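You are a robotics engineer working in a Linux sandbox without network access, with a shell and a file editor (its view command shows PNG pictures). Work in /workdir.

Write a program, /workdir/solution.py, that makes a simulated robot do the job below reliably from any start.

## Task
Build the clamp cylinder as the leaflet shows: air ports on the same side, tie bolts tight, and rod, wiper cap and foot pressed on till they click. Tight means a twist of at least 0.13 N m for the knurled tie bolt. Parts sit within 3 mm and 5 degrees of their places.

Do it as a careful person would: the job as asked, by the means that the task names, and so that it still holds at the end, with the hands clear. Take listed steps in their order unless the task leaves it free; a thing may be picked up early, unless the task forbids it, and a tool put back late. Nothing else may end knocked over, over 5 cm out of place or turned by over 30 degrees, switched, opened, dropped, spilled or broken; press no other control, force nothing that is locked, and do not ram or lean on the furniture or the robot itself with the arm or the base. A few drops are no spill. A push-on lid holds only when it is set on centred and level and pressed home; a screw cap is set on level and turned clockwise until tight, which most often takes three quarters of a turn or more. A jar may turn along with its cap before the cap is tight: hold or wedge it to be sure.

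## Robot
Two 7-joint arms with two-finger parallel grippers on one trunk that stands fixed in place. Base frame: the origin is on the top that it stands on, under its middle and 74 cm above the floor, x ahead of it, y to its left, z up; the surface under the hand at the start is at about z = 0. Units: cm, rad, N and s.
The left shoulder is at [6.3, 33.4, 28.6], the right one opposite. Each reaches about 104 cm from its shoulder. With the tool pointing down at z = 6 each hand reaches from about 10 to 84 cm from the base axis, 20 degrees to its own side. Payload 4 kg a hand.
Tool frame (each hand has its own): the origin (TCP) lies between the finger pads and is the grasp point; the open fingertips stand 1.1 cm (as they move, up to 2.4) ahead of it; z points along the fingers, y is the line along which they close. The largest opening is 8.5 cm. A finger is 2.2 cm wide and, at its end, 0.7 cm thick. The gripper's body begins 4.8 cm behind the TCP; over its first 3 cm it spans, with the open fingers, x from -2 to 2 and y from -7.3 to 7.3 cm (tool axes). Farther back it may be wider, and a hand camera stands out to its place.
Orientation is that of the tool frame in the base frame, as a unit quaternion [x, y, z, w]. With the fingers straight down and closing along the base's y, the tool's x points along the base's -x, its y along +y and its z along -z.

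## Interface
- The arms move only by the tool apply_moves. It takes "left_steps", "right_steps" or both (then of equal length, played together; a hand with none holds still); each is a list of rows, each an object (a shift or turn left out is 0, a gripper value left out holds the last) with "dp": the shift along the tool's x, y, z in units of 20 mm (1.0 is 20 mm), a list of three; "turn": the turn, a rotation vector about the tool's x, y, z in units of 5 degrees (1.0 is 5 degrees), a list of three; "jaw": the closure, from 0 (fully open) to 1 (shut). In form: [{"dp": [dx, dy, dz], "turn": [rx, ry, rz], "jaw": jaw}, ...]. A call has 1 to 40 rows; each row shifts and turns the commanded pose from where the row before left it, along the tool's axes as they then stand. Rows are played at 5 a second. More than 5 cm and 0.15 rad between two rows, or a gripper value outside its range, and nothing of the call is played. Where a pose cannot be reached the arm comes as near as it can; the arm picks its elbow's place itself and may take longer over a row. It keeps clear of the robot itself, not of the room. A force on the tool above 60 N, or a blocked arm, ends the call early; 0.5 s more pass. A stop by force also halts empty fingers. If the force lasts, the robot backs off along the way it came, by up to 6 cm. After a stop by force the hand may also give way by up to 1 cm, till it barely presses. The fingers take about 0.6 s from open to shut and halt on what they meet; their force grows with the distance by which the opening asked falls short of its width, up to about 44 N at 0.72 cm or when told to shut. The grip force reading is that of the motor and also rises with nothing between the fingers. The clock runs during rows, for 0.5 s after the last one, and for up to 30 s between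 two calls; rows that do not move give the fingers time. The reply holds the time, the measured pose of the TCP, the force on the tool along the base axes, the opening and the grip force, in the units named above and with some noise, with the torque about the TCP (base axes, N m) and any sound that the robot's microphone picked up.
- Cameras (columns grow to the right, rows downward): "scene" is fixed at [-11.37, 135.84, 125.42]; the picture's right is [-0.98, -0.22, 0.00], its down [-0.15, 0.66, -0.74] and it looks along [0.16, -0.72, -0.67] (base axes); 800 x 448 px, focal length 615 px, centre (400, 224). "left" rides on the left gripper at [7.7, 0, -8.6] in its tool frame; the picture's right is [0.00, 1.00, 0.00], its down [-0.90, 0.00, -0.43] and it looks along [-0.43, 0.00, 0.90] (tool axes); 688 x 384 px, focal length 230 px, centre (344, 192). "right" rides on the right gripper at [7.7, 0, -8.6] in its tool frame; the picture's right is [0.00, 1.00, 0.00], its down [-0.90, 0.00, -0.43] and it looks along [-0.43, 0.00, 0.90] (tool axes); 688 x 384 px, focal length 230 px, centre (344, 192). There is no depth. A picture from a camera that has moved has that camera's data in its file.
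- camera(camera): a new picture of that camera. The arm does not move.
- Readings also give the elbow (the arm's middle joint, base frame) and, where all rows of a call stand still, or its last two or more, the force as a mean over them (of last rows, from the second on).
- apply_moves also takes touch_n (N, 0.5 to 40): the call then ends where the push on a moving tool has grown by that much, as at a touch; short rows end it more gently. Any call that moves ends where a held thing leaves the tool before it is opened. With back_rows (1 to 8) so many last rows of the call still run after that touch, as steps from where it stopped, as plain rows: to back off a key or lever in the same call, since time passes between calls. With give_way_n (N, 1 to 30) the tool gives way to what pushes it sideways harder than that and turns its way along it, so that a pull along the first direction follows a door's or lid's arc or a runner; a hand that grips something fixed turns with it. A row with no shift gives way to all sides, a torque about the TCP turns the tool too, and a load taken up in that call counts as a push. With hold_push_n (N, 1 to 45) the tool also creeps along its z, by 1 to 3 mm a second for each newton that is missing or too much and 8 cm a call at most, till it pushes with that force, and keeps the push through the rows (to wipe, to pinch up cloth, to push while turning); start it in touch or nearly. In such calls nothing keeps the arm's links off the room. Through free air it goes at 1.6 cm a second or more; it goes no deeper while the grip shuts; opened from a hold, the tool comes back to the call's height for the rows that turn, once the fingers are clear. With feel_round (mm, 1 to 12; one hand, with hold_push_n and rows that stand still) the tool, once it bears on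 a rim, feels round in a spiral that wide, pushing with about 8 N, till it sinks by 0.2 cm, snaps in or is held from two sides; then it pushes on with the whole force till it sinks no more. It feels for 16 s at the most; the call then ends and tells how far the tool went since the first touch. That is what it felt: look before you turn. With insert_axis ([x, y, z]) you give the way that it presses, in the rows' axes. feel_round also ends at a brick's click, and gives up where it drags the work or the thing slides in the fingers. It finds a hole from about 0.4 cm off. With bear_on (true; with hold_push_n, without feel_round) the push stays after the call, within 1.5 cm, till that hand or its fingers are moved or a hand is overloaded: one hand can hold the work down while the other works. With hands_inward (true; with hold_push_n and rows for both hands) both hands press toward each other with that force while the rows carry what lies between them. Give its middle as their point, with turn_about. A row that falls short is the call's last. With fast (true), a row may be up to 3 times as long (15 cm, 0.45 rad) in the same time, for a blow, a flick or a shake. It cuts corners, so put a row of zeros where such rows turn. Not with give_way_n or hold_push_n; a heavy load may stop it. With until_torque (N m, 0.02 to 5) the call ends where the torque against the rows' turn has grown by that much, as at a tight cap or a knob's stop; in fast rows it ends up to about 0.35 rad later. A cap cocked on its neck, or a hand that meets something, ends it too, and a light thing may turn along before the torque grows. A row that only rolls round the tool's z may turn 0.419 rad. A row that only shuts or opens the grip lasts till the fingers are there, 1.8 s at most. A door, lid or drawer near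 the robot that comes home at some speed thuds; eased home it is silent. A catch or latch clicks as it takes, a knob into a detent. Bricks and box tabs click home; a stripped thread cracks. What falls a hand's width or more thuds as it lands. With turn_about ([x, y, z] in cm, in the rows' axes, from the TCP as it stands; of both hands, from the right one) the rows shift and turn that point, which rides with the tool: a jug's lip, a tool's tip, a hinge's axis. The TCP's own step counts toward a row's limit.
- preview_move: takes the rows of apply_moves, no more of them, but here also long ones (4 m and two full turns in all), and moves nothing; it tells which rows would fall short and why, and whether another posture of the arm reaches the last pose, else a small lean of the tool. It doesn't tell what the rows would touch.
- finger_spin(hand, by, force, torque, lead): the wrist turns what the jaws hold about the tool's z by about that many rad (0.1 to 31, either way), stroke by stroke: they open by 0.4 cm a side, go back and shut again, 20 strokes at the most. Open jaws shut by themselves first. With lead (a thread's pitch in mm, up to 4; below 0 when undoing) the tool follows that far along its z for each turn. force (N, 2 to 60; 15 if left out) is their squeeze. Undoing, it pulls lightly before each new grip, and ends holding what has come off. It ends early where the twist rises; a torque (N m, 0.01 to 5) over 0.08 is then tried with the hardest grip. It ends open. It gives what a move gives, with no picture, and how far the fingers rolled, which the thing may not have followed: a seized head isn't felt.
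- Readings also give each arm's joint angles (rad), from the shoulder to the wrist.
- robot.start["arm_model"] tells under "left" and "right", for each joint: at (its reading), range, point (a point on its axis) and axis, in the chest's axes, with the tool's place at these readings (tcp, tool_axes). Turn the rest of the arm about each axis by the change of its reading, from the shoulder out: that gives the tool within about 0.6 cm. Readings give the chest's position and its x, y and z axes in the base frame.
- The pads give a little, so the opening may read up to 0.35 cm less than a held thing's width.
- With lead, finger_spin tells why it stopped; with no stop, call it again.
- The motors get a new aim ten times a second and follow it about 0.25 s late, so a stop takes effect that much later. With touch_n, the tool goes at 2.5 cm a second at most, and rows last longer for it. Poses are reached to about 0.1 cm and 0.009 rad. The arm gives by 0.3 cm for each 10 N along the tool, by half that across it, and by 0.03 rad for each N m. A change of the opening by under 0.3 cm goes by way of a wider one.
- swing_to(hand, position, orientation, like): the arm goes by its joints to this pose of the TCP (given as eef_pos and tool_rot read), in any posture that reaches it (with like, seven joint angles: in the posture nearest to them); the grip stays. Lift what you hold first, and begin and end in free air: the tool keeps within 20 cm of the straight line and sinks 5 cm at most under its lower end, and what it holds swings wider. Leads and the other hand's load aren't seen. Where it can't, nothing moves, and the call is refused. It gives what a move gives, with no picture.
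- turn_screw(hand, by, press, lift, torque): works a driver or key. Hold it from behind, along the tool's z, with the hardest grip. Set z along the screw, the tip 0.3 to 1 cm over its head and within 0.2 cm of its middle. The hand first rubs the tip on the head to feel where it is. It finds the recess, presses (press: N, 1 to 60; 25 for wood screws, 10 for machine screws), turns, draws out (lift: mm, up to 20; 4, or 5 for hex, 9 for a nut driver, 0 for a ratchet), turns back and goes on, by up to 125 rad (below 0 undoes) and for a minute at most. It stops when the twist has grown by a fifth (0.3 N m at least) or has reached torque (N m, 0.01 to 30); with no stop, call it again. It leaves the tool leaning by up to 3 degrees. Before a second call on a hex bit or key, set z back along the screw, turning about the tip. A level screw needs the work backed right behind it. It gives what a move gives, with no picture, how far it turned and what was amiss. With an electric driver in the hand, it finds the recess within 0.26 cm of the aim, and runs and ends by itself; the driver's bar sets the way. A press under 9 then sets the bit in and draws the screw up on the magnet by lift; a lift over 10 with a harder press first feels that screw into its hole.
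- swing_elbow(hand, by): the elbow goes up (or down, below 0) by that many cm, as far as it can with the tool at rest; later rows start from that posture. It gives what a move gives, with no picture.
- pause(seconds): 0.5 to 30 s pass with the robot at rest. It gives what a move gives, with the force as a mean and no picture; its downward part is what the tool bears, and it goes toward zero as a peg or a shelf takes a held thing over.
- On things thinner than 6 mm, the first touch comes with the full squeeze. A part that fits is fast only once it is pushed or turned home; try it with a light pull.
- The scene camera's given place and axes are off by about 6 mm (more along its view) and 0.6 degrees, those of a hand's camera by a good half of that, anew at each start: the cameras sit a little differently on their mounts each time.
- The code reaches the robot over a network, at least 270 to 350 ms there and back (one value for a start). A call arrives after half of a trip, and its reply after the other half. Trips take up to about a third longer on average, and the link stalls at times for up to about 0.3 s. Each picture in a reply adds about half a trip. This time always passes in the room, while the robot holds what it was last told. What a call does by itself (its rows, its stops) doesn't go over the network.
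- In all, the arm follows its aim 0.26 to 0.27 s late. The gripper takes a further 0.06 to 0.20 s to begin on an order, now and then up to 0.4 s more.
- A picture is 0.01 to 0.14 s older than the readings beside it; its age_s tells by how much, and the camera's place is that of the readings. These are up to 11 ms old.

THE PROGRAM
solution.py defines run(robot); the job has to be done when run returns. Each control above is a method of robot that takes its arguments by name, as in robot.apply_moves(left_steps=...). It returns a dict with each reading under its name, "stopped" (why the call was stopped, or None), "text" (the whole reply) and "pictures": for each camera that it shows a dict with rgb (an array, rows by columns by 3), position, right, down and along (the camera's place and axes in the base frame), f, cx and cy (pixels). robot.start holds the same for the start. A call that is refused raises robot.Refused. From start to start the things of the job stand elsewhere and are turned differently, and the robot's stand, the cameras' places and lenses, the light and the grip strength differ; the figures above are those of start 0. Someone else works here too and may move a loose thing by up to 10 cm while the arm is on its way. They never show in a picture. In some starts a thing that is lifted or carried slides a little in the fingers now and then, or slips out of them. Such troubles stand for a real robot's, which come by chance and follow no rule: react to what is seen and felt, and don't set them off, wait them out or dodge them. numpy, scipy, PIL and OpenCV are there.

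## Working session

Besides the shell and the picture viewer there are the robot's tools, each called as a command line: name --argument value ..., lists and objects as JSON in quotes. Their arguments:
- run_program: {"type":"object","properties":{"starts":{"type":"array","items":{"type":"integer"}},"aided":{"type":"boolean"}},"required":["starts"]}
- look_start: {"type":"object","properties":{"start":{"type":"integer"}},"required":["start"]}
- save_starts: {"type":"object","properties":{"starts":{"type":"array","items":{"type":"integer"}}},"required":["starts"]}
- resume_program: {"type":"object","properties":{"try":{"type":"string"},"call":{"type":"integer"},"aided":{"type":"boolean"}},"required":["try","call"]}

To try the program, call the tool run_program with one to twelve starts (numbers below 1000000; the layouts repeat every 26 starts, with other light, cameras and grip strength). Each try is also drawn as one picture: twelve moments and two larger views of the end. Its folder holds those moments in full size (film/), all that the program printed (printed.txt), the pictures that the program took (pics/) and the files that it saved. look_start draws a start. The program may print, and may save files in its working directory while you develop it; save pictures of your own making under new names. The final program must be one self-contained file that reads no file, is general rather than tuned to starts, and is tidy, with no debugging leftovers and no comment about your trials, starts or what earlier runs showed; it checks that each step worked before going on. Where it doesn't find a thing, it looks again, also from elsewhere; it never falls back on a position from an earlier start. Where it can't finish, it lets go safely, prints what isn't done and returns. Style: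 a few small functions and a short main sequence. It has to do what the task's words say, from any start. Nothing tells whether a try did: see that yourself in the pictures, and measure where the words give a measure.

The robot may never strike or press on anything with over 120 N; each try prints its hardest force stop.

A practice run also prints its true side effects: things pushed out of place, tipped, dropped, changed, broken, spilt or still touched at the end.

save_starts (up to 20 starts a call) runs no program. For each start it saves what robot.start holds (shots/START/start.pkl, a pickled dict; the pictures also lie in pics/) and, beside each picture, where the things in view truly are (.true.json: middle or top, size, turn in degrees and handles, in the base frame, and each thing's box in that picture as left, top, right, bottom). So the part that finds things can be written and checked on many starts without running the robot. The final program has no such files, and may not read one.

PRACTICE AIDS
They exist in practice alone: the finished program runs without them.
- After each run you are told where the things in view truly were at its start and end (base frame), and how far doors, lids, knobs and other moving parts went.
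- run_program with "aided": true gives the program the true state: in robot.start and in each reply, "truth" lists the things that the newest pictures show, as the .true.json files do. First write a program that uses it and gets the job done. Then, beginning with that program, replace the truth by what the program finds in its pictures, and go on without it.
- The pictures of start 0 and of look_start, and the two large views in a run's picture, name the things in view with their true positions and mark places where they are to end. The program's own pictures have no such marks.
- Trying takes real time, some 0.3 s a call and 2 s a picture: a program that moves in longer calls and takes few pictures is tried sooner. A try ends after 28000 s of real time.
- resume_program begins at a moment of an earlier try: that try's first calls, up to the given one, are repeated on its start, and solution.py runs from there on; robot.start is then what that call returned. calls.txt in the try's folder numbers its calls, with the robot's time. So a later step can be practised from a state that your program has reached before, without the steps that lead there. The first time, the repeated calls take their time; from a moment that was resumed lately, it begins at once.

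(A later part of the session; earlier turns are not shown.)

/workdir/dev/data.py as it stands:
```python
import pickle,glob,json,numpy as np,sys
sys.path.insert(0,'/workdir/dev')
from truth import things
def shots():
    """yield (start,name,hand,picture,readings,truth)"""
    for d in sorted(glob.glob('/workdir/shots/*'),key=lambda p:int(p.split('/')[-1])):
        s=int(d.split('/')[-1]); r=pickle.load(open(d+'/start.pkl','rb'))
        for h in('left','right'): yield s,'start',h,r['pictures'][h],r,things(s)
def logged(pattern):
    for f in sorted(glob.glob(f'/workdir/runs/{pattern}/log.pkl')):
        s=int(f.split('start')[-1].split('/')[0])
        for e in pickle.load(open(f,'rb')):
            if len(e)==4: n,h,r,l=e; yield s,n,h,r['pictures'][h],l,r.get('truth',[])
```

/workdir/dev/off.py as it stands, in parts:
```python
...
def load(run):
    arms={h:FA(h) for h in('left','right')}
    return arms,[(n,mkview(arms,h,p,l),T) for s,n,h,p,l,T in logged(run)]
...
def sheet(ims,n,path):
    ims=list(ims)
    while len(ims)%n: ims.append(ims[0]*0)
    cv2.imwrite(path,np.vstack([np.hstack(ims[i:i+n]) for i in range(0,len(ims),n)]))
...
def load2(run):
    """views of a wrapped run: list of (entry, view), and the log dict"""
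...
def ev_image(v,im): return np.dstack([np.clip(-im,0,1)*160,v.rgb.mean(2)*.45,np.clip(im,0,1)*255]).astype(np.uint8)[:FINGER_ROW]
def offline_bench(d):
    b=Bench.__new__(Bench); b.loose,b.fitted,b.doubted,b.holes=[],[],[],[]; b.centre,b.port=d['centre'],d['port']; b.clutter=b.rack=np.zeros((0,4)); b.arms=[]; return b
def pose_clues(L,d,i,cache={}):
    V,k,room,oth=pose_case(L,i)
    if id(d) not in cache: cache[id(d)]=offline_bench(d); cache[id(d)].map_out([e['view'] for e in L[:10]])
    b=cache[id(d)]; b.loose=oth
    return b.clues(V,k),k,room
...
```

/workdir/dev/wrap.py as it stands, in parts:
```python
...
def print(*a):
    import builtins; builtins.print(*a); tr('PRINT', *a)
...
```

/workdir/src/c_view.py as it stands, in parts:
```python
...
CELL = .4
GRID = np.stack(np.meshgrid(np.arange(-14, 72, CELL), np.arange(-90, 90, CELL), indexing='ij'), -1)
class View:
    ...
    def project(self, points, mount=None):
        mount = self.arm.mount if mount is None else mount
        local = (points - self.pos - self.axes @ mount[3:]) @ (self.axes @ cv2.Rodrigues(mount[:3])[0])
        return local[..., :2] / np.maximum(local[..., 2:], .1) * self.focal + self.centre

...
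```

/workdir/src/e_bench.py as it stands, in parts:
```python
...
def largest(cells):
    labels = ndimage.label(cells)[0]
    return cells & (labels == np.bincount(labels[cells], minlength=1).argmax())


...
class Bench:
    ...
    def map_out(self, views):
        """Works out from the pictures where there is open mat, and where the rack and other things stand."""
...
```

```bash
cd /workdir; for s in 21 19; do echo "=== $s"; grep -v " lower \|cannot\| stock " runs/018_start$s/trace.txt | cut -c1-175 | tail -42; done
```

```text
=== 21
  522.2    go look_round left 180 0 [58.68 23.52 33.35] cost 9.2
  522.2   pose piston rod 3 [52.2  45.24  1.1 ] tilt 93.8 az 155 TRUE (array([ 0.  ,  0.06, -0.  ]), 94) cpu 11
  538.0    play left 10 {} [60.24 36.89 22.77] -150.2 gap 2.48 0.0 F [-0.6, 0.6, 0.1] Mz 0.03  stopped in row 9 (left hand): the arm was blocked; the commanded pose 
  538.0    TRAVEL FAILED left [59.88 36.87 14.63] 210 25 at [60.24 36.89 22.77] -150 [-0.234, 0.969, -0.251, 0.668, 0.012, 1.888, -0.464]
  538.0 PRINT stopped in row 9 (left hand): the arm was blocked; the commanded pose is now the measured one
  543.9    go look_round left 180 0 [58.6  23.49 33.35] cost 3.5
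  548.5    go look_round left 210 0 [49.47 57.76 33.35] cost 5.5
  555.2    go look_round left 60 25 [37.25 41.4  30.91] cost 7.3
  555.2   pose piston rod 3 [52.32 45.41  1.3 ] tilt 95.6 az 154 TRUE (array([-0.12, -0.11, -0.2 ]), 94) cpu 12
  571.4    go look_round left 90 25 [41.22 42.94 14.83] cost 2.4
  577.4    go look_round left 210 0 [43.84 53.12 14.61] cost 4.0
  582.2    play left 9 {} [58.01 37.72 14.86] -149.7 gap 3.49 0.1 F [0.4, 1.0, -0.3] Mz -0.02  stopped in row 9 (left hand): the arm was blocked (hand on something o
  582.2    TRAVEL FAILED left [60.   37.03 14.83] 210 25 at [58.01 37.72 14.86] -150 [-0.15, 0.944, 0.063, 0.953, -0.18, 1.646, -0.311]
  582.2 PRINT stopped in row 9 (left hand): the arm was blocked (hand on something outside); the commanded pose is now the measured one
  590.0    go look_round left 150 0 [49.39 26.2  33.35] cost 3.6
  595.2    go look_round left 240 0 [42.93 50.81 33.35] cost 5.9
  602.6    go look_round left 60 25 [37.26 41.37 30.91] cost 11.2
  602.6   pose piston rod 3 [52.17 45.24  1.1 ] tilt 93.7 az 155 TRUE (array([ 0.03,  0.06, -0.  ]), 94) cpu 9
  615.9    go look_round left 90 25 [41.07 42.78 14.64] cost 2.4
  622.0    go look_round left 210 0 [43.69 52.95 14.41] cost 4.0
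  626.9    play left 9 {} [57.58 36.91 14.96] -150.2 gap 4.49 0.1 F [-0.1, 0.1, 0.6] Mz -0.03  stopped in row 9 (left hand): the arm was blocked (hand on something o
  626.9    TRAVEL FAILED left [59.85 36.86 14.64] 210 25 at [57.58 36.91 14.96] -150 [-0.063, 0.942, 0.248, 0.974, -0.309, 1.665, -0.232]
  626.9 PRINT stopped in row 9 (left hand): the arm was blocked (hand on something outside); the commanded pose is now the measured one
  637.2    go look_round left 180 0 [58.53 23.4  33.35] cost 3.5
  641.7    go look_round left 210 0 [49.4  57.67 33.35] cost 5.5
  648.2    go look_round left 60 25 [37.18 41.31 30.91] cost 7.2
  648.2   pose piston rod 3 [52.21 45.28  1.13] tilt 93.5 az 155 TRUE (array([-0.01,  0.02, -0.03]), 94) cpu 11
  663.4    go look_round left 90 25 [41.11 42.82 14.66] cost 2.4
  669.3    go look_round left 210 0 [43.73 52.99 14.43] cost 4.0
  673.8    play left 9 {} [57.55 37.7  15.06] -149.6 gap 5.45 0.1 F [0.0, 0.2, 0.1] Mz 0.03  stopped in row 9 (left hand): the arm was blocked (hand on something o
  673.8    TRAVEL FAILED left [59.89 36.9  14.66] 210 25 at [57.55 37.7  15.06] -150 [-0.073, 0.946, 0.253, 0.963, -0.305, 1.677, -0.23]
  673.8 PRINT stopped in row 9 (left hand): the arm was blocked (hand on something outside); the commanded pose is now the measured one
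  681.4    go look_round left 180 0 [58.59 23.46 33.35] cost 3.5
  685.9    go look_round left 210 0 [49.45 57.73 33.35] cost 5.5
  692.5    go look_round left 60 25 [37.24 41.37 30.91] cost 7.2
  692.5   pose piston rod 3 [52.2  45.27  1.2 ] tilt 92.7 az 155 TRUE (array([ 0.  ,  0.03, -0.1 ]), 94) cpu 7
  704.2    go look_round left 90 25 [41.1  42.81 14.74] cost 2.4
  710.2    go look_round left 210 0 [43.72 52.98 14.51] cost 4.0
  714.8    play left 9 {} [57.98 37.83 14.8 ] -149.8 gap 6.41 0.1 F [-0.1, 0.3, 0.1] Mz 0.01  stopped in row 9 (left hand): the arm was blocked (hand on something o
  714.8    TRAVEL FAILED left [59.88 36.89 14.74] 210 25 at [57.98 37.83 14.8 ] -150 [-0.133, 0.942, 0.098, 0.958, -0.197, 1.644, -0.297]
  714.8 PRINT stopped in row 9 (left hand): the arm was blocked (hand on something outside); the commanded pose is now the measured one
  717.0 PRINT stopped, as stopped in row 9 (left hand): the arm was blocked (hand on something outside); the commanded pose is now the measured one; not done: fit the piston r
=== 19
 1258.5    go look_round right 180 25 [ 35.   -19.67  21.42] cost 4.2
 1272.6    go look_round left 60 0 [ 24.16 -22.02  21.25] cost 6.8
 1272.6   pose knurled tie bolt 6 [ 31.9  -30.4    7.69] tilt 1.5 az 111 TRUE (array([ 0.  , -0.  ,  0.01]), 1) cpu 6
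 1292.0    elbow aside right -30 [ -53.   56. -114.] [ 31.97 -30.58  21.66]
 1292.0   locate knurled tie bolt right -120 0 True [ 31.89 -30.22   0.  ] moved 0.4  TRUE d=[ 0.01 -0.18] z=[0.0, 15.4] yaw=-158.0 tilt=1
 1299.6   held right gap 1.8 33.2 hold [-0.03 -0.   16.35]
 1306.1   in hand -135 z 18.57 err 0 TRUE d=[ 0.01 -0.15] z=[18.6, 34.0] yaw=-173.0 tilt=1
 1370.9 == red wiper cap 
 1388.1   locate red wiper cap left 0 0 True [33.48  5.95  0.  ] moved 0.1  TRUE d=[-0.08 -0.05] z=[0.0, 1.9] yaw=-39.0 tilt=0
 1394.8   held left gap 3.41 34.2 hold [-0.02  0.    2.92]
 1399.1   in hand 90 z 22.14 err 0 TRUE d=[ 0.03 -0.05] z=[22.1, 24.1] yaw=51.0 tilt=0
 1422.6    play left 16 {'touch_n': 18} [26.01 -5.03 19.73] -270.0 gap 1.9 0.1 F [-0.5, 0.9, 1.3] Mz 0.04 snap stopped in row 13 (left hand): the force on the tool changed by 
 1423.7 == dust boot 
 1435.6   locate dust boot right -210 0 True [ 23.87 -54.51   0.  ] moved 0.5  TRUE d=[0.03 0.01] z=[0.0, 2.0] yaw=55.0 tilt=0
 1444.6   held right gap 2.7 33.9 hold [-0.04  0.    2.87]
 1446.1 INJECT BOOT!
 1450.7 PRINT the dust boot slipped out of the fingers
 1457.5    elbow aside right -14 [-91.  20. -96.] [ 34.46 -40.84  29.39]
 1457.5    go look_round right 150 0 [ 34.46 -40.84  29.39] cost 2.8
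 1462.0    elbow aside right -27 [-160.   42. -121.] [  6.59 -56.62  29.39]
 1462.0    go look_round right 90 0 [  6.59 -56.62  29.39] cost 11.6
 1470.2    elbow aside right -28 [-175.   65. -146.] [  3.5  -55.22  26.7 ]
 1470.2    go look_round right 300 25 [  3.5  -55.22  26.7 ] cost 18.9
 1470.2   pose dust boot 3 [ 26.67 -56.7    1.37] tilt 87.5 az -38 TRUE (array([0.03, 0.  , 0.03]), 90) cpu 3
 1479.8    play right 27 {} [ 18.54 -57.54  14.94] 28.7 gap 4.81 0.1 F [0.7, -0.7, -0.5] Mz 0.03  stopped in row 15 (right hand): the arm was blocked (upper arm on some
 1479.8    TRAVEL FAILED right [ 34.47 -48.74  15.13] 120 0 at [ 18.54 -57.54  14.94] 29 [-2.087, 1.464, -2.115, 2.218, -2.082, -1.7, 0.241]
 1479.8 PRINT stopped in row 15 (right hand): the arm was blocked (upper arm on something outside); the commanded pose is now the measured one
 1485.2    play right 21 {} [ 18.56 -57.64  14.88] 31.2 gap 5.78 0.1 F [0.0, -1.0, 0.6] Mz -0.01  stopped in row 3 (right hand): the arm was blocked (upper arm on somet
 1485.2    TRAVEL FAILED right [ 35.   -40.3   29.39] 150 0 at [ 18.56 -57.64  14.88] 31 [-2.11, 1.422, -2.072, 2.218, -2.084, -1.649, 0.316]
 1485.2 PRINT stopped in row 3 (right hand): the arm was blocked (upper arm on something outside); the commanded pose is now the measured one
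 1490.7    play right 20 {} [ 19.32 -57.39  14.82] 35.1 gap 6.67 0.1 F [-2.7, -0.2, 1.0] Mz -0.05  stopped in row 3 (right hand): the arm was blocked (upper arm on somet
 1490.7    TRAVEL FAILED right [ 35.   -40.3   29.39] 150 0 at [ 19.32 -57.39  14.82] 35 [-2.091, 1.395, -2.04, 2.213, -2.089, -1.616, 0.38]
 1490.7 PRINT stopped in row 3 (right hand): the arm was blocked (upper arm on something outside); the commanded pose is now the measured one
 1496.1    play right 20 {} [ 19.33 -57.39  14.66] 36.3 gap 7.69 0.0 F [-1.0, -0.6, 0.4] Mz -0.03  stopped in row 3 (right hand): the arm was blocked (upper arm on somet
 1496.1    TRAVEL FAILED right [ 35.   -40.3   29.39] 150 0 at [ 19.33 -57.39  14.66] 36 [-2.103, 1.372, -2.002, 2.201, -2.101, -1.585, 0.433]
 1496.1 PRINT stopped in row 3 (right hand): the arm was blocked (upper arm on something outside); the commanded pose is now the measured one
 1502.2    play right 20 {} [ 20.44 -56.75  14.49] 41.4 gap 8.5 0.0 F [1.5, -0.3, -1.2] Mz -0.02  stopped in row 4 (right hand): the arm was blocked (upper arm on somet
 1502.2    TRAVEL FAILED right [ 35.   -40.3   29.39] 150 0 at [ 20.44 -56.75  14.49] 41 [-2.063, 1.363, -1.986, 2.201, -2.103, -1.567, 0.489]
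 1502.2 PRINT stopped in row 4 (right hand): the arm was blocked (upper arm on something outside); the commanded pose is now the measured one
 1504.4 PRINT stopped, as stopped in row 4 (right hand): the arm was blocked (upper arm on something outside); the commanded pose is now the measured one; not done: fit the du
 1507.0    play right 21 {} [ 20.31 -57.07  14.47] 43.2 gap 8.5 0.2 F [-0.9, 0.1, 0.4] Mz -0.01  stopped in row 3 (right hand): the arm was blocked (upper arm on somet
 1507.0    TRAVEL FAILED right [ 39.83 -49.04  30.  ] 155.0 0 at [ 20.31 -57.07  14.47] 43 [-2.079, 1.321, -1.944, 2.187, -2.115, -1.531, 0.56]
```

```bash
cd /workdir; for s in 24; do echo "=== $s"; grep -v " lower \|cannot\| stock \|go look_round" runs/018_start$s/trace.txt | cut -c1-175 | sed -n '12,200p' | grep -v "in hand\|seat\|held" | head -70; done
```

```text
=== 24
  233.2 == blue piston seal 
  244.2   locate blue piston seal left -170 18 True [24.76 40.08  0.  ] moved 0.1  TRUE d=[ 0.04 -0.08] z=[0.0, 0.8] yaw=-115.0 tilt=0
  255.2 INJECT SEAL
  259.8 PRINT the blue piston seal slipped out of the fingers
  294.6   pose blue piston seal 3 None
  294.6 PRINT the blue piston seal is not to be seen
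  302.9 unwound right [ 45.77 -39.97  36.01] [-10.  12.   1.  82.   0.  85.   1.] 
  312.2 unwound left [43.17 48.9  35.99] [-20.  12.   4.  83.  -1.  85.   1.] 
  440.3   pose blue piston seal 3 [26.73 39.96  0.43] tilt 0.6 az 112 TRUE (array([-0.03, -0.06, -0.03]), 0) cpu 2
  465.2   pose blue piston seal 6 [26.72 39.97  0.44] tilt 1.0 az 94 TRUE (array([-0.02, -0.07, -0.04]), 0) cpu 4
  474.3   locate blue piston seal left -150 10 True [26.78 39.96  0.  ] moved 0.1  TRUE d=[-0.08 -0.06] z=[0.0, 0.8] yaw=-113.0 tilt=0
  491.0    go put_down left 185 10 [38.18 36.19  2.31] cost 2.5
  500.2   locate blue piston seal left -170 0 True [38.78 36.19  0.  ] moved 0.1  TRUE d=[-0.08  0.01] z=[0.0, 0.8] yaw=-138.0 tilt=0
  525.0 == black guide ring 
  531.1   locate black guide ring left -110 0 True [53.45 27.42  0.  ] moved 0.3  TRUE d=[-0.05 -0.12] z=[0.0, 0.8] yaw=179.0 tilt=0
  554.3 == piston plate 
  567.9   locate piston plate right -210 0 True [ 9.33 22.39  0.  ] moved 0.1  TRUE d=[-0.03  0.01] z=[0.0, 0.8] yaw=70.0 tilt=0
  591.7 == piston rod 
  596.4   locate piston rod right -150 0 True [ 36.93 -20.32   2.6 ] moved 0.4  TRUE d=[0.07 0.02] z=[2.6, 17.9] yaw=-90.0 tilt=0
  624.6    play right 16 {'touch_n': 18} [30.94 -0.01 23.08] -150.5 gap 0.02 32.2 F [-0.2, -0.1, 0.9] Mz 0.03 snap stopped in row 15 (right hand): the force on the tool change
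  625.7 == yellow buffer 
  631.7   locate yellow buffer right -150 0 True [13.95 -2.43  0.  ] moved 0.1  TRUE d=[0.05 0.03] z=[0.0, 1.0] yaw=63.0 tilt=0
  659.4 == cylinder barrel 
  670.1   locate cylinder barrel left -170 0 True [35.42 22.67  0.  ] moved 0.3  TRUE d=[-0.02 -0.07] z=[0.0, 10.0] yaw=95.0 tilt=0
  703.7 == front end cap 
  717.0   locate front end cap right -30 0 True [20.83 23.26  0.  ] moved 0.1 204.8 TRUE d=[-0.53 -0.26] z=[0.0, 3.9] yaw=-65.0 tilt=0
  729.9 INJECT FRONT_CAP
  735.3 PRINT the front end cap slipped out of the fingers
  740.7   locate front end cap right -30 0 True [19.21 23.7   0.  ] moved 1.8 210.1 TRUE d=[-0.51 -0.3 ] z=[0.0, 3.9] yaw=-60.0 tilt=0
  746.0   locate front end cap right -90 0 True [19.18 23.7   0.  ] moved 0.0 210.1 TRUE d=[-0.48 -0.3 ] z=[0.0, 3.9] yaw=-60.0 tilt=0
  782.7   cap 180.1 TRUE d=[-0.59 -0.03] z=[12.2, 16.1] yaw=-90.0 tilt=0
  782.7 == bronze bush 
  788.6   locate bronze bush right -120 10 True [ 29.   -29.42   0.  ] moved 0.3  TRUE d=[0.   0.02] z=[0.0, 3.2] yaw=-17.0 tilt=0
  801.5 INJECT BUSH
  806.4    play right 1 {} [ 28.92 -27.48  15.58] -119.9 gap 3.69 0.0 F [0.2, -0.4, -0.4] Mz 0.02 thud 
  806.4 PRINT the bronze bush slipped out of the fingers
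  824.6   pose bronze bush 3 [ 17.93 -18.28   1.66] tilt 104.4 az 133 TRUE (array([ 0.07,  0.18, -0.46]), 83) cpu 2
  857.1   pose bronze bush 6 [ 18.12 -18.24   1.65] tilt 103.8 az 128 TRUE (array([-0.12,  0.14, -0.45]), 83) cpu 4
  884.1    go stand_up right 128 -40 [ 16.81 -16.57   2.68] cost 16.0
  892.7 PRINT the bronze bush was missed by the fingers
  920.8   pose bronze bush 3 [ 17.45 -18.86   1.55] tilt 100.0 az 132 TRUE (array([ 0.05,  0.16, -0.35]), 83) cpu 2
  937.5   pose bronze bush 6 [ 17.65 -18.82   2.06] tilt 138.9 az 148 TRUE (array([-0.15,  0.12, -0.86]), 83) cpu 4
  966.4    go stand_up right 328 35 [ 16.26 -17.94   2.73] cost 22.0
  975.8 PRINT the bronze bush was missed by the fingers
 1003.9   pose bronze bush 3 [ 17.4  -19.21   1.17] tilt 82.4 az -35 TRUE (array([0.  , 0.01, 0.03]), 83) cpu 3
 1022.8   pose bronze bush 6 [ 17.48 -19.45   1.56] tilt 100.6 az 152 TRUE (array([-0.08,  0.25, -0.36]), 83) cpu 4
 1053.9    go stand_up left 152 -40 [ 15.6  -18.44   2.68] cost 18.9
 1062.2 PRINT the bronze bush was missed by the fingers
 1097.3   pose bronze bush 3 [ 17.43 -19.88   1.6 ] tilt 102.2 az 163 TRUE (array([-0.13,  0.28, -0.4 ]), 83) cpu 3
 1116.2   pose bronze bush 6 [ 17.29 -19.69   1.4 ] tilt 94.2 az 141 TRUE (array([ 0.01,  0.09, -0.2 ]), 83) cpu 5
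 1144.5    go stand_up right 321 35 [ 15.71 -18.39   2.73] cost 7.7
 1155.2 PRINT the bronze bush was missed by the fingers
 1185.9   pose bronze bush 3 [ 17.78 -19.55   1.91] tilt 163.3 az -102 TRUE (array([-0.18,  0.05, -0.71]), 83) cpu 3
 1203.3   pose bronze bush 6 [ 17.84 -19.48   1.96] tilt 159.6 az -88 TRUE (array([-0.24, -0.02, -0.76]), 83) cpu 3
 1213.4    go stand_up left 92 30 [ 17.88 -20.64   2.76] cost 31.5
 1222.2 PRINT the bronze bush was missed by the fingers
 1224.8 PRINT stopped, as the bronze bush was missed by the fingers; not done: fit the bronze bush, fit the knurled tie bolt, fit the knurled tie bolt, fit the knurled tie bol
```

View /workdir/runs/018_start21/film/11_719s.png

```text
The path /workdir/runs/018_start21/film/11_719s.png does not exist. Please provide a valid path.
```

```bash
cd /workdir; ls runs/018_start21/film runs/018_start19/film; grep -v " lower \|cannot\|go look_round" runs/018_start21/trace.txt | cut -c1-175 | sed -n '1,60p' | grep -v "in hand\|seat\|held" | head -48; cat dev/off.py | head -80
```

```text
runs/018_start19/film:
00_0s.png
01_48s.png
02_102s.png
03_177s.png
04_253s.png
05_358s.png
06_501s.png
07_704s.png
08_968s.png
09_1132s.png
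10_1326s.png
11_1507s.png

runs/018_start21/film:
00_0s.png
01_33s.png
02_72s.png
03_99s.png
04_136s.png
05_193s.png
06_248s.png
07_307s.png
08_384s.png
09_475s.png
10_603s.png
11_721s.png
    8.5 unwound right [37.5   3.54 35.97] [50. 24.  1. 67. -1. 90.  1.] 
   21.1 unwound left [45.95 28.3  35.97] [ 5. 12. -2. 83.  1. 85.  0.] 
   56.0 stock 10 missing ['yellow buffer'] centre [25.6 14.8  0. ] None [-50.   79.6]
  119.6 stock 10 missing ['yellow buffer'] centre [26.02 14.99  0.  ] 179.99 [-50.   79.6]
  159.8 stock 14 missing [] centre [26.02 14.99  0.  ] 179.99 [-50.   79.6]
  159.8 == yellow buffer 
  194.2   locate yellow buffer left 0 0 True [36.17 12.51  0.  ] moved 0.3  TRUE d=[ 0.03 -0.01] z=[0.0, 1.0] yaw=-151.0 tilt=0
  216.8 == piston 
  220.8   locate piston left -220 0 True [32.01  1.52  2.4 ] moved 0.1  TRUE d=[-0.01 -0.02] z=[2.4, 7.2] yaw=-90.0 tilt=0
  241.8 == blue piston seal 
  247.7   locate blue piston seal left -180 18 True [22.56 32.04  0.  ] moved 0.2  TRUE d=[-0.06  0.06] z=[0.0, 0.8] yaw=-5.0 tilt=0
  265.9    go put_down left 200 18 [50.47 49.47  2.41] cost 4.2
  276.5   locate blue piston seal left -160 0 True [50.57 49.58  0.  ] moved 0.1  TRUE d=[-0.07 -0.08] z=[0.0, 0.8] yaw=15.0 tilt=0
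  305.5 == black guide ring 
  310.9   locate black guide ring left -190 0 True [44.82 37.02  0.  ] moved 0.2  TRUE d=[ 0.08 -0.02] z=[0.0, 0.8] yaw=160.0 tilt=0
  341.7 == piston plate 
  354.2   locate piston plate right -180 0 True [ 7.65 19.31  0.  ] moved 0.1  TRUE d=[-0.05 -0.01] z=[0.0, 0.8] yaw=89.0 tilt=0
  377.7 == piston rod 
  392.0   locate piston rod left -240 0 True [31.91 -5.26  2.6 ] moved 0.1  TRUE d=[ 0.09 -0.04] z=[2.6, 17.9] yaw=-90.0 tilt=0
  401.5 INJECT ROD
  406.1 PRINT the piston rod slipped out of the fingers
  432.9   pose piston rod 3 [21.18  1.4   1.46] tilt 90.1 az 84 TRUE (array([ 0.12,  0.  , -0.06]), 91) cpu 12
  459.7   pose piston rod 6 [21.27  1.35  1.39] tilt 90.9 az 84 TRUE (array([0.03, 0.05, 0.01]), 91) cpu 13
  480.0    go stand_up left 84 -20 [21.35  2.08  2.83] cost 21.9
  499.1    go put_down left 155 -19 [51.7  45.56  2.92] cost 8.6
  522.2   pose piston rod 3 [52.2  45.24  1.1 ] tilt 93.8 az 155 TRUE (array([ 0.  ,  0.06, -0.  ]), 94) cpu 11
  538.0    play left 10 {} [60.24 36.89 22.77] -150.2 gap 2.48 0.0 F [-0.6, 0.6, 0.1] Mz 0.03  stopped in row 9 (left hand): the arm was blocked; the commanded pose 
  538.0    TRAVEL FAILED left [59.88 36.87 14.63] 210 25 at [60.24 36.89 22.77] -150 [-0.234, 0.969, -0.251, 0.668, 0.012, 1.888, -0.464]
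  538.0 PRINT stopped in row 9 (left hand): the arm was blocked; the commanded pose is now the measured one
  555.2   pose piston rod 3 [52.32 45.41  1.3 ] tilt 95.6 az 154 TRUE (array([-0.12, -0.11, -0.2 ]), 94) cpu 12
  582.2    play left 9 {} [58.01 37.72 14.86] -149.7 gap 3.49 0.1 F [0.4, 1.0, -0.3] Mz -0.02  stopped in row 9 (left hand): the arm was blocked (hand on something o
  582.2    TRAVEL FAILED left [60.   37.03 14.83] 210 25 at [58.01 37.72 14.86] -150 [-0.15, 0.944, 0.063, 0.953, -0.18, 1.646, -0.311]
  582.2 PRINT stopped in row 9 (left hand): the arm was blocked (hand on something outside); the commanded pose is now the measured one
  602.6   pose piston rod 3 [52.17 45.24  1.1 ] tilt 93.7 az 155 TRUE (array([ 0.03,  0.06, -0.  ]), 94) cpu 9
  626.9    play left 9 {} [57.58 36.91 14.96] -150.2 gap 4.49 0.1 F [-0.1, 0.1, 0.6] Mz -0.03  stopped in row 9 (left hand): the arm was blocked (hand on something o
  626.9    TRAVEL FAILED left [59.85 36.86 14.64] 210 25 at [57.58 36.91 14.96] -150 [-0.063, 0.942, 0.248, 0.974, -0.309, 1.665, -0.232]
  626.9 PRINT stopped in row 9 (left hand): the arm was blocked (hand on something outside); the commanded pose is now the measured one
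  648.2   pose piston rod 3 [52.21 45.28  1.13] tilt 93.5 az 155 TRUE (array([-0.01,  0.02, -0.03]), 94) cpu 11
  673.8    play left 9 {} [57.55 37.7  15.06] -149.6 gap 5.45 0.1 F [0.0, 0.2, 0.1] Mz 0.03  stopped in row 9 (left hand): the arm was blocked (hand on something o
  673.8    TRAVEL FAILED left [59.89 36.9  14.66] 210 25 at [57.55 37.7  15.06] -150 [-0.073, 0.946, 0.253, 0.963, -0.305, 1.677, -0.23]
  673.8 PRINT stopped in row 9 (left hand): the arm was blocked (hand on something outside); the commanded pose is now the measured one
  692.5   pose piston rod 3 [52.2  45.27  1.2 ] tilt 92.7 az 155 TRUE (array([ 0.  ,  0.03, -0.1 ]), 94) cpu 7
  714.8    play left 9 {} [57.98 37.83 14.8 ] -149.8 gap 6.41 0.1 F [-0.1, 0.3, 0.1] Mz 0.01  stopped in row 9 (left hand): the arm was blocked (hand on something o
"""offline helpers: exec the src files, fake arms"""
import sys,glob,pickle,numpy as np; sys.path.insert(0,'/workdir/dev')
np.set_printoptions(suppress=True,precision=2,linewidth=170)
from data import *
for _f in sorted(glob.glob('/workdir/src/*.py')): exec(compile(open(_f).read(),_f,'exec'))
NOM=np.r_[Rot.from_matrix(np.array([[0,1,0],[-.9023,0,-.4311],[-.4311,0,.9023]]).T).as_rotvec(),7.7,0,-8.6]
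class FA:
    def __init__(s,h): s.side=h; s.mount=NOM.copy()
def mkview(arms,h,p,l):
    a=arms[h]; a.pos=np.array(l[h+'_eef_pos']); a.rot=Rot.from_quat(l[h+'_tool_rot']); a.gap=l[h+'_finger_gap']; return View(a,p)
def load(run):
    arms={h:FA(h) for h in('left','right')}
    return arms,[(n,mkview(arms,h,p,l),T) for s,n,h,p,l,T in logged(run)]
def draw_on(view,outlines,size=3.2,px=260,centre=None):
    o=np.vstack(outlines); c=o[:,0].mean(0) if centre is None else centre
    u=view.project(c); w=size*view.focal/np.linalg.norm(c-view.eye); k=2*w/px
    im=cv2.warpAffine(view.rgb,np.float32([[k,0,u[0]-w],[0,k,u[1]-w]]),(px,px),flags=cv2.WARP_INVERSE_MAP|cv2.INTER_CUBIC).clip(0,255).astype(np.uint8)[...,::-1].copy()
    for j,o in enumerate(outlines):
        for q in (view.project(o[:,0])-u+w)/k: cv2.circle(im,(int(round(q[0])),int(round(q[1]))),1,((255,0,255),(0,0,255),(255,255,0))[j%3],-1)
    return im
def sheet(ims,n,path):
    ims=list(ims)
    while len(ims)%n: ims.append(ims[0]*0)
    cv2.imwrite(path,np.vstack([np.hstack(ims[i:i+n]) for i in range(0,len(ims),n)]))
def fixture_truth(s): return np.array([*[t['centre'][:2] for t in things(s) if t['name']=='piston'][0],0])+[-6,13.5,0]
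def load2(run):
    """views of a wrapped run: list of (entry, view), and the log dict"""
    d=pickle.load(open(f'/workdir/runs/{run}/log2.pkl','rb')); arms={h:FA(h) for h in('left','right')}
    for h in arms: arms[h].mount=d['mounts'][h]
    files=[f for f in sorted(glob.glob(f'/workdir/runs/{run}/pics/*.png'),key=lambda f:int(f.split('/')[-1].split('_')[0])) if not f.split('/')[-1].startswith('000')]
    assert len(files)==len(d['log']),(len(files),len(d['log']))
    class Lazy(dict):
        def __missing__(e,k):
            a=arms[e['side']]; a.pos=e['pos']; a.rot=Rot.from_quat(e['quat']); e['view']=View(a,dict(e['pic'],rgb=cv2.imread(e['file'])[...,::-1])); return e['view']
    return [Lazy(e,file=f) for e,f in zip(d['log'],files)],d
K={k.name:k for k in KIT}
def pose_case(L,i):
    """the arguments of the find_pose call logged at entry i"""
    e=L[i]; n=e['nviews']
    return [L[j]['view'] for j in range(i-n+1,i+1)],K[e['sought']],np.unpackbits(e['room'])[:GRID[...,0].size].reshape(GRID.shape[:2])>0,[Part(K[a],b) for a,b in e['others']]
def ev_image(v,im): return np.dstack([np.clip(-im,0,1)*160,v.rgb.mean(2)*.45,np.clip(im,0,1)*255]).astype(np.uint8)[:FINGER_ROW]
def offline_bench(d):
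    b=Bench.__new__(Bench); b.loose,b.fitted,b.doubted,b.holes=[],[],[],[]; b.centre,b.port=d['centre'],d['port']; b.clutter=b.rack=np.zeros((0,4)); b.arms=[]; return b
def pose_clues(L,d,i,cache={}):
    V,k,room,oth=pose_case(L,i)
    if id(d) not in cache: cache[id(d)]=offline_bench(d); cache[id(d)].map_out([e['view'] for e in L[:10]])
    b=cache[id(d)]; b.loose=oth
    return b.clues(V,k),k,room
def pose_report(L,d,i):
    import time; t=time.time()
    clues,k,room=pose_clues(L,d,i); p=find_pose(clues,k,room)
    T=[t for j in range(i-L[i]['nviews']+1,i+1) for t in L[j]['truth'] if t['name']==k.name]
    if not p: print(i,k.name,len(clues),None); return clues,None
    c=p.at(k.height/2); T=min(T,key=lambda t:np.linalg.norm(t['centre']-c))
    print(i,k.name,len(clues),'d',np.array(T['centre'])-c,'tilt',np.degrees(np.arccos(p.axis[2])).round(1),T['tilt'],'share',round(support(clues,p)[1],2),'t',round(time.time()-t)); return clues,p
```

View /workdir/runs/018_start21/film/11_721s.png

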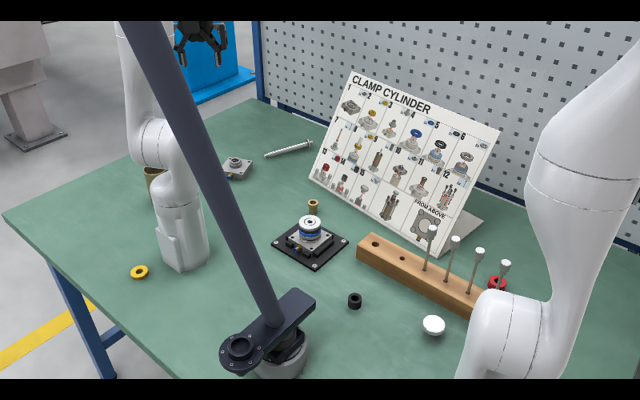

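View /workdir/runs/018_start19/film/11_1507s.png

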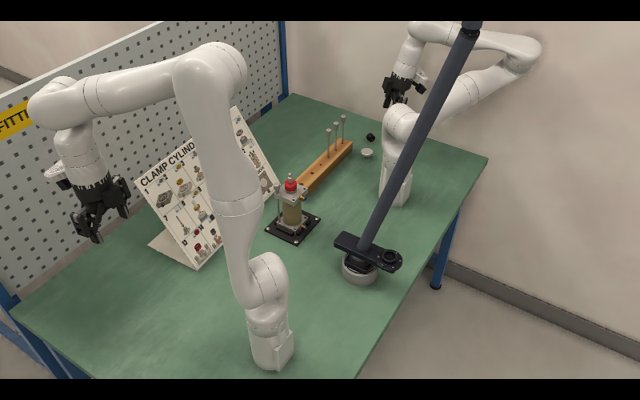

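```bash
cd /workdir; grep -c "elbow aside" runs/01[5-8]_*/trace.txt; grep -h "elbow aside" runs/015_start{16,4,9}/trace.txt runs/016_*/trace.txt | cut -c1-110 | head -30; sed -n 100,104p runs/018_start19/calls.txt | cut -c1-250; python3 - <<'E'
import pickle,numpy as np
s=pickle.load(open('shots/0/start.pkl','rb'))
m=s['arm_model']['right']
print(type(m), m.keys() if isinstance(m,dict) else len(m))
for k,v in m.items():
    if k=='joints':
        for j in v: print({a:np.round(b,2).tolist() if not isinstance(b,str) else b for a,b in j.items()})
    else: print(k,np.round(v,2).tolist())
E
cat dev/mock.py | head -60
```

```text
runs/015_start16/trace.txt:0
runs/015_start19/trace.txt:0
runs/015_start21/trace.txt:0
runs/015_start22/trace.txt:0
runs/015_start4/trace.txt:0
runs/015_start9/trace.txt:0
runs/016_start16/trace.txt:0
runs/016_start26/trace.txt:0
runs/016_start27/trace.txt:0
runs/016_start29/trace.txt:0
runs/017_start5/trace.txt:1
runs/017_start6/trace.txt:1
runs/018_start17/trace.txt:3
runs/018_start19/trace.txt:12
runs/018_start21/trace.txt:0
runs/018_start24/trace.txt:0
100 177.5 s camera
101 180.7 s apply_moves
102 181.8 s apply_moves
103 182.8 s apply_moves
104 184.8 s apply_moves
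<class 'dict'> dict_keys(['at', 'range', 'point', 'axis', 'slides', 'tcp', 'tool_axes'])
at [0.3, 0.4, -0.39, 1.38, 0.15, 1.39, 2.45]
range [[-3.05, 3.05], [-2.2, 2.2], [-3.05, 3.05], [0.03, 2.53], [-3.05, 3.05], [-2.04, 2.04], [-3.05, 3.05]]
point [[6.0, -33.0, -12.83], [6.16, -33.51, 0.0], [14.2, -31.69, 19.37], [21.66, -28.76, 38.83], [37.11, -15.23, 35.25], [45.15, -8.59, 33.38], [45.16, -8.55, 16.63]]
axis [[0.0, 0.0, 1.0], [-0.3, 0.96, 0.0], [-0.37, -0.12, -0.92], [-0.61, 0.78, 0.15], [-0.76, -0.63, 0.18], [-0.64, 0.77, 0.0], [-0.0, -0.0, 1.0]]
"""kinematic mock to check planning on all layouts"""
exec(open('/workdir/dev/off.py').read())
import time
class Mock:
    class Refused(Exception): pass
    def __init__(s,n):
        s.start=pickle.load(open(f'/workdir/shots/{n}/start.pkl','rb')); s.r=dict(s.start); s.t=0; s.bad=[]
    def swing_elbow(s,**k): return dict(s.r)
    def swing_to(s,hand,position,orientation,like): s.r[hand+'_eef_pos']=position; s.r[hand+'_tool_rot']=orientation; s.r[hand+'_joint angles']=like; return dict(s.r,stopped=None)
    def preview_move(s,**k): return {'text':'ok'}
    def apply_moves(s,**k):
        h='left' if 'left_steps' in k else 'right'; arm=[a for a in s.bench.arms if a.side==h][0]
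        p=np.array(s.r[h+'_eef_pos']); R=Rot.from_quat(s.r[h+'_tool_rot']); st=None
        for row in k[h+'_steps']:
            dp=np.array(row.get('dp',[0,0,0]))*2; tu=np.radians(np.array(row.get('turn',[0,0,0]))*5)
            assert np.linalg.norm(dp)<=5 and (np.linalg.norm(tu)<=.15 or np.abs(tu[:2]).max()==0 and abs(tu[2])<=.419),(dp,tu)
            p=p+R.apply(dp); R=R*Rot.from_rotvec(tu); s.t+=.2
            if not 24.3<np.linalg.norm(arm.wrist(p,R))<72: s.bad.append((h,p.round(),round(np.linalg.norm(arm.wrist(p,R)))))
            if 'jaw' in row:
                g=np.interp(row['jaw'],JAWS[::-1],GAPS[::-1])
                near=[q for q in s.bench.loose if q is arm.part or apart(q.pos,p)<1.5 and p[2]<q.pos[2]+q.kind.height+2.5]
                s.r[h+'_finger_gap']=max([g]+[q.kind.width for q in near])
        s.t+=.85
        s.r[h+'_eef_pos']=p; s.r[h+'_tool_rot']=R.as_quat(); s.r['heard']='snap'; s.r['time']=s.t
        yaw=bearing(R.apply([0,1,0]))-90; q=list(s.r[h+'_joint angles']); q[4]=0; q[6]=-arm.outward*np.radians(arm.winding(p,yaw)); s.r[h+'_joint angles']=q
        return dict(s.r,stopped='torque' if 'until_torque' in k or k.get('touch_n')==5 and row['dp'][2]<0 else None)
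def fake_survey(b,n):
    T=things(n); F=fixture_truth(n); b.centre=F; b.port=180.; [setattr(a,'ends',(F[1]-65,F[1]+65)) for a in b.arms]
    K={k.name:k for k in KIT}
    for t in T:
        if t['name'] in K and K[t['name']] not in(BOLT,ROD):
            k=K[t['name']]; b.loose.append(Part(k,at_height(t['centre'],k.rest),t['yaw']-90))
    P=F+[6,-13.5,0]
    b.loose+=[Part(ROD,P+[0,-6.8,2.6])]+[Part(BOLT,P+[0,-12-4.8*i,0]) for i in range(4)]
    for k in b.missing(): b.loose.append(Part(k,F+[-5,-30-7*len(b.missing()),0]))
    b.inside=b.bare=b.open_mat=b.rack_middle=np.ones(GRID.shape[:2],bool)
    X,Y=GRID[...,0],GRID[...,1]
    cl=((X>47)&(abs(Y-F[1]-5)<21))|(Y<F[1]-68)|(X<-10); rows=np.arange(len(GRID))[:,None]
    depth=(rows-np.maximum.accumulate(rows*~cl))*CELL
    b.clutter=cell_posts(cl,np.minimum(2+2.5*depth,27)); b.rack=cell_posts((abs(X-P[0])<3)&(Y<P[1]+4)&(Y>P[1]-30),4.)
if __name__=='__main__':
  _pick,_ins=pick_up,insert
  for n in map(int,sys.argv[1:]):
    m=Mock(n); out=[]
    def sv(b): m.bench=b; fake_survey(b,n)
    Bench.survey=sv; Arm.look=lambda s:None; locate=lambda *a:True; height_error=lambda *a:0; pin_down=lambda v,p:setattr(p,'port',180)
    def pick_up(b,part,step):
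        a=_pick(b,part,step); g=grip_pose(part,a.yaw,a.tilt); c=crowding(np.vstack([b.posts(but=part),ROBOT_POSTS]),part.kind.width+1.6,g,a.rot)
        out.append(part.kind.name.split()[-1][:4]+':'+a.side[0].upper()+('/%d'%a.tilt if a.tilt>3 else '')+('(%.1f)'%c if c>1 else '')); return a
    t=time.time(); run(m); print(n,round(m.t),'cpu',round(time.time()-t),' '.join(o for o in out if '/' in o or '(' in o),len(m.bad))Traceback (most recent call last):
  File "<stdin>", line 8, in <module>
    return _wrapfunc(a, 'round', decimals=decimals, out=out)
    return _wrapit(obj, method, *args, **kwds)
    result = getattr(arr, method)(*args, **kwds)
numpy._core._exceptions._UFuncOutputCastingError: Cannot cast ufunc 'multiply' output from dtype('float64') to dtype('bool') with casting rule 'same_kind'
```

```bash
cd /workdir; cat > tmp/t1.py <<'E'
exec(open('/workdir/dev/off.py').read())
L,d=load2('018_start24')
idx=[i for i,e in enumerate(L) if 'nviews' in e]
print([(i,L[i]['sought'][-5:],L[i]['nviews']) for i in idx])
ims=[]
for i in (idx[0],idx[5]):
    clues,k,room=pose_clues(L,d,i)
    T=[t for j in range(i-L[i]['nviews']+1,i+1) for t in L[j]['truth'] if t['name']==k.name][0]
    c=np.array(T['centre'])
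    for v,im in list(clues.items())[-6:]:
        u=v.project(c); w=3.5*v.focal/np.linalg.norm(c-v.eye); px=130; kk=2*w/px
        M=np.float32([[kk,0,u[0]-w],[0,kk,u[1]-w]])
        a=cv2.warpAffine(v.rgb,M,(px,px),flags=cv2.WARP_INVERSE_MAP|cv2.INTER_CUBIC).clip(0,255).astype(np.uint8)[...,::-1]
        b=cv2.warpAffine(ev_image(v,im),M,(px,px),flags=cv2.WARP_INVERSE_MAP|cv2.INTER_NEAREST)
        ims.append(np.vstack([a,b]))
sheet(ims,9,'tmp/o.png')
b=offline_bench(d); b.map_out([e['view'] for e in L[:10]])
print('far',GRID[largest(b.bare).sum(1)*CELL>12,0,0].max())
for r in ('018_start21','018_start19','018_start17'):
    L,d=load2(r); b=offline_bench(d); b.map_out([e['view'] for e in L[:10]]); print(r,d['centre'],'far',GRID[largest(b.bare).sum(1)*CELL>12,0,0].max())
E
python3 tmp/t1.py; cat dev/mkslip.py; cat dev/build.py
```

```text
[(27, ' seal', 3), (44, ' seal', 3), (47, ' seal', 6), (74, ' bush', 3), (77, ' bush', 6), (80, ' bush', 3), (83, ' bush', 6), (86, ' bush', 3), (89, ' bush', 6), (92, ' bush', 3), (95, ' bush', 6), (98, ' bush', 3), (101, ' bush', 6)]
far 66.80000000000007
018_start21 [26.02 14.99  0.  ] far 66.80000000000007
018_start19 [26.01 -4.99  0.  ] far 66.40000000000008
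018_start17 [31.   15.02  0.  ] far 65.60000000000007
import sys,pickle,subprocess
plans=eval(sys.argv[1]); keys={}
for n,plan in plans.items():
    s=pickle.load(open(f'/workdir/shots/{n}/start.pkl','rb')); keys[tuple(list(s['left_eef_pos'])+list(s['right_eef_pos']))]=plan.split()
open('/workdir/tmp/slip_.py','w').write(open('/workdir/dev/slip.py').read().replace('%KEYS%',repr(keys))); print(len(keys))
subprocess.run('python3 /workdir/dev/build.py wrap %s /workdir/tmp/slip_.py'%' '.join(sys.argv[2:]),shell=True)
import sys,glob
s=''.join(open(f).read() for f in sorted(glob.glob('/workdir/src/*.py')))
if 'wrap' in sys.argv: s+=open('/workdir/dev/wrap.py').read()+'\nSHORT=%s\n'%('short' in sys.argv)+''.join(open(a).read() for a in sys.argv[1:] if a.endswith('.py'))
open('/workdir/solution.py','w').write(s); compile(s,'solution.py','exec'); print(s.count('\n'),'lines')
```

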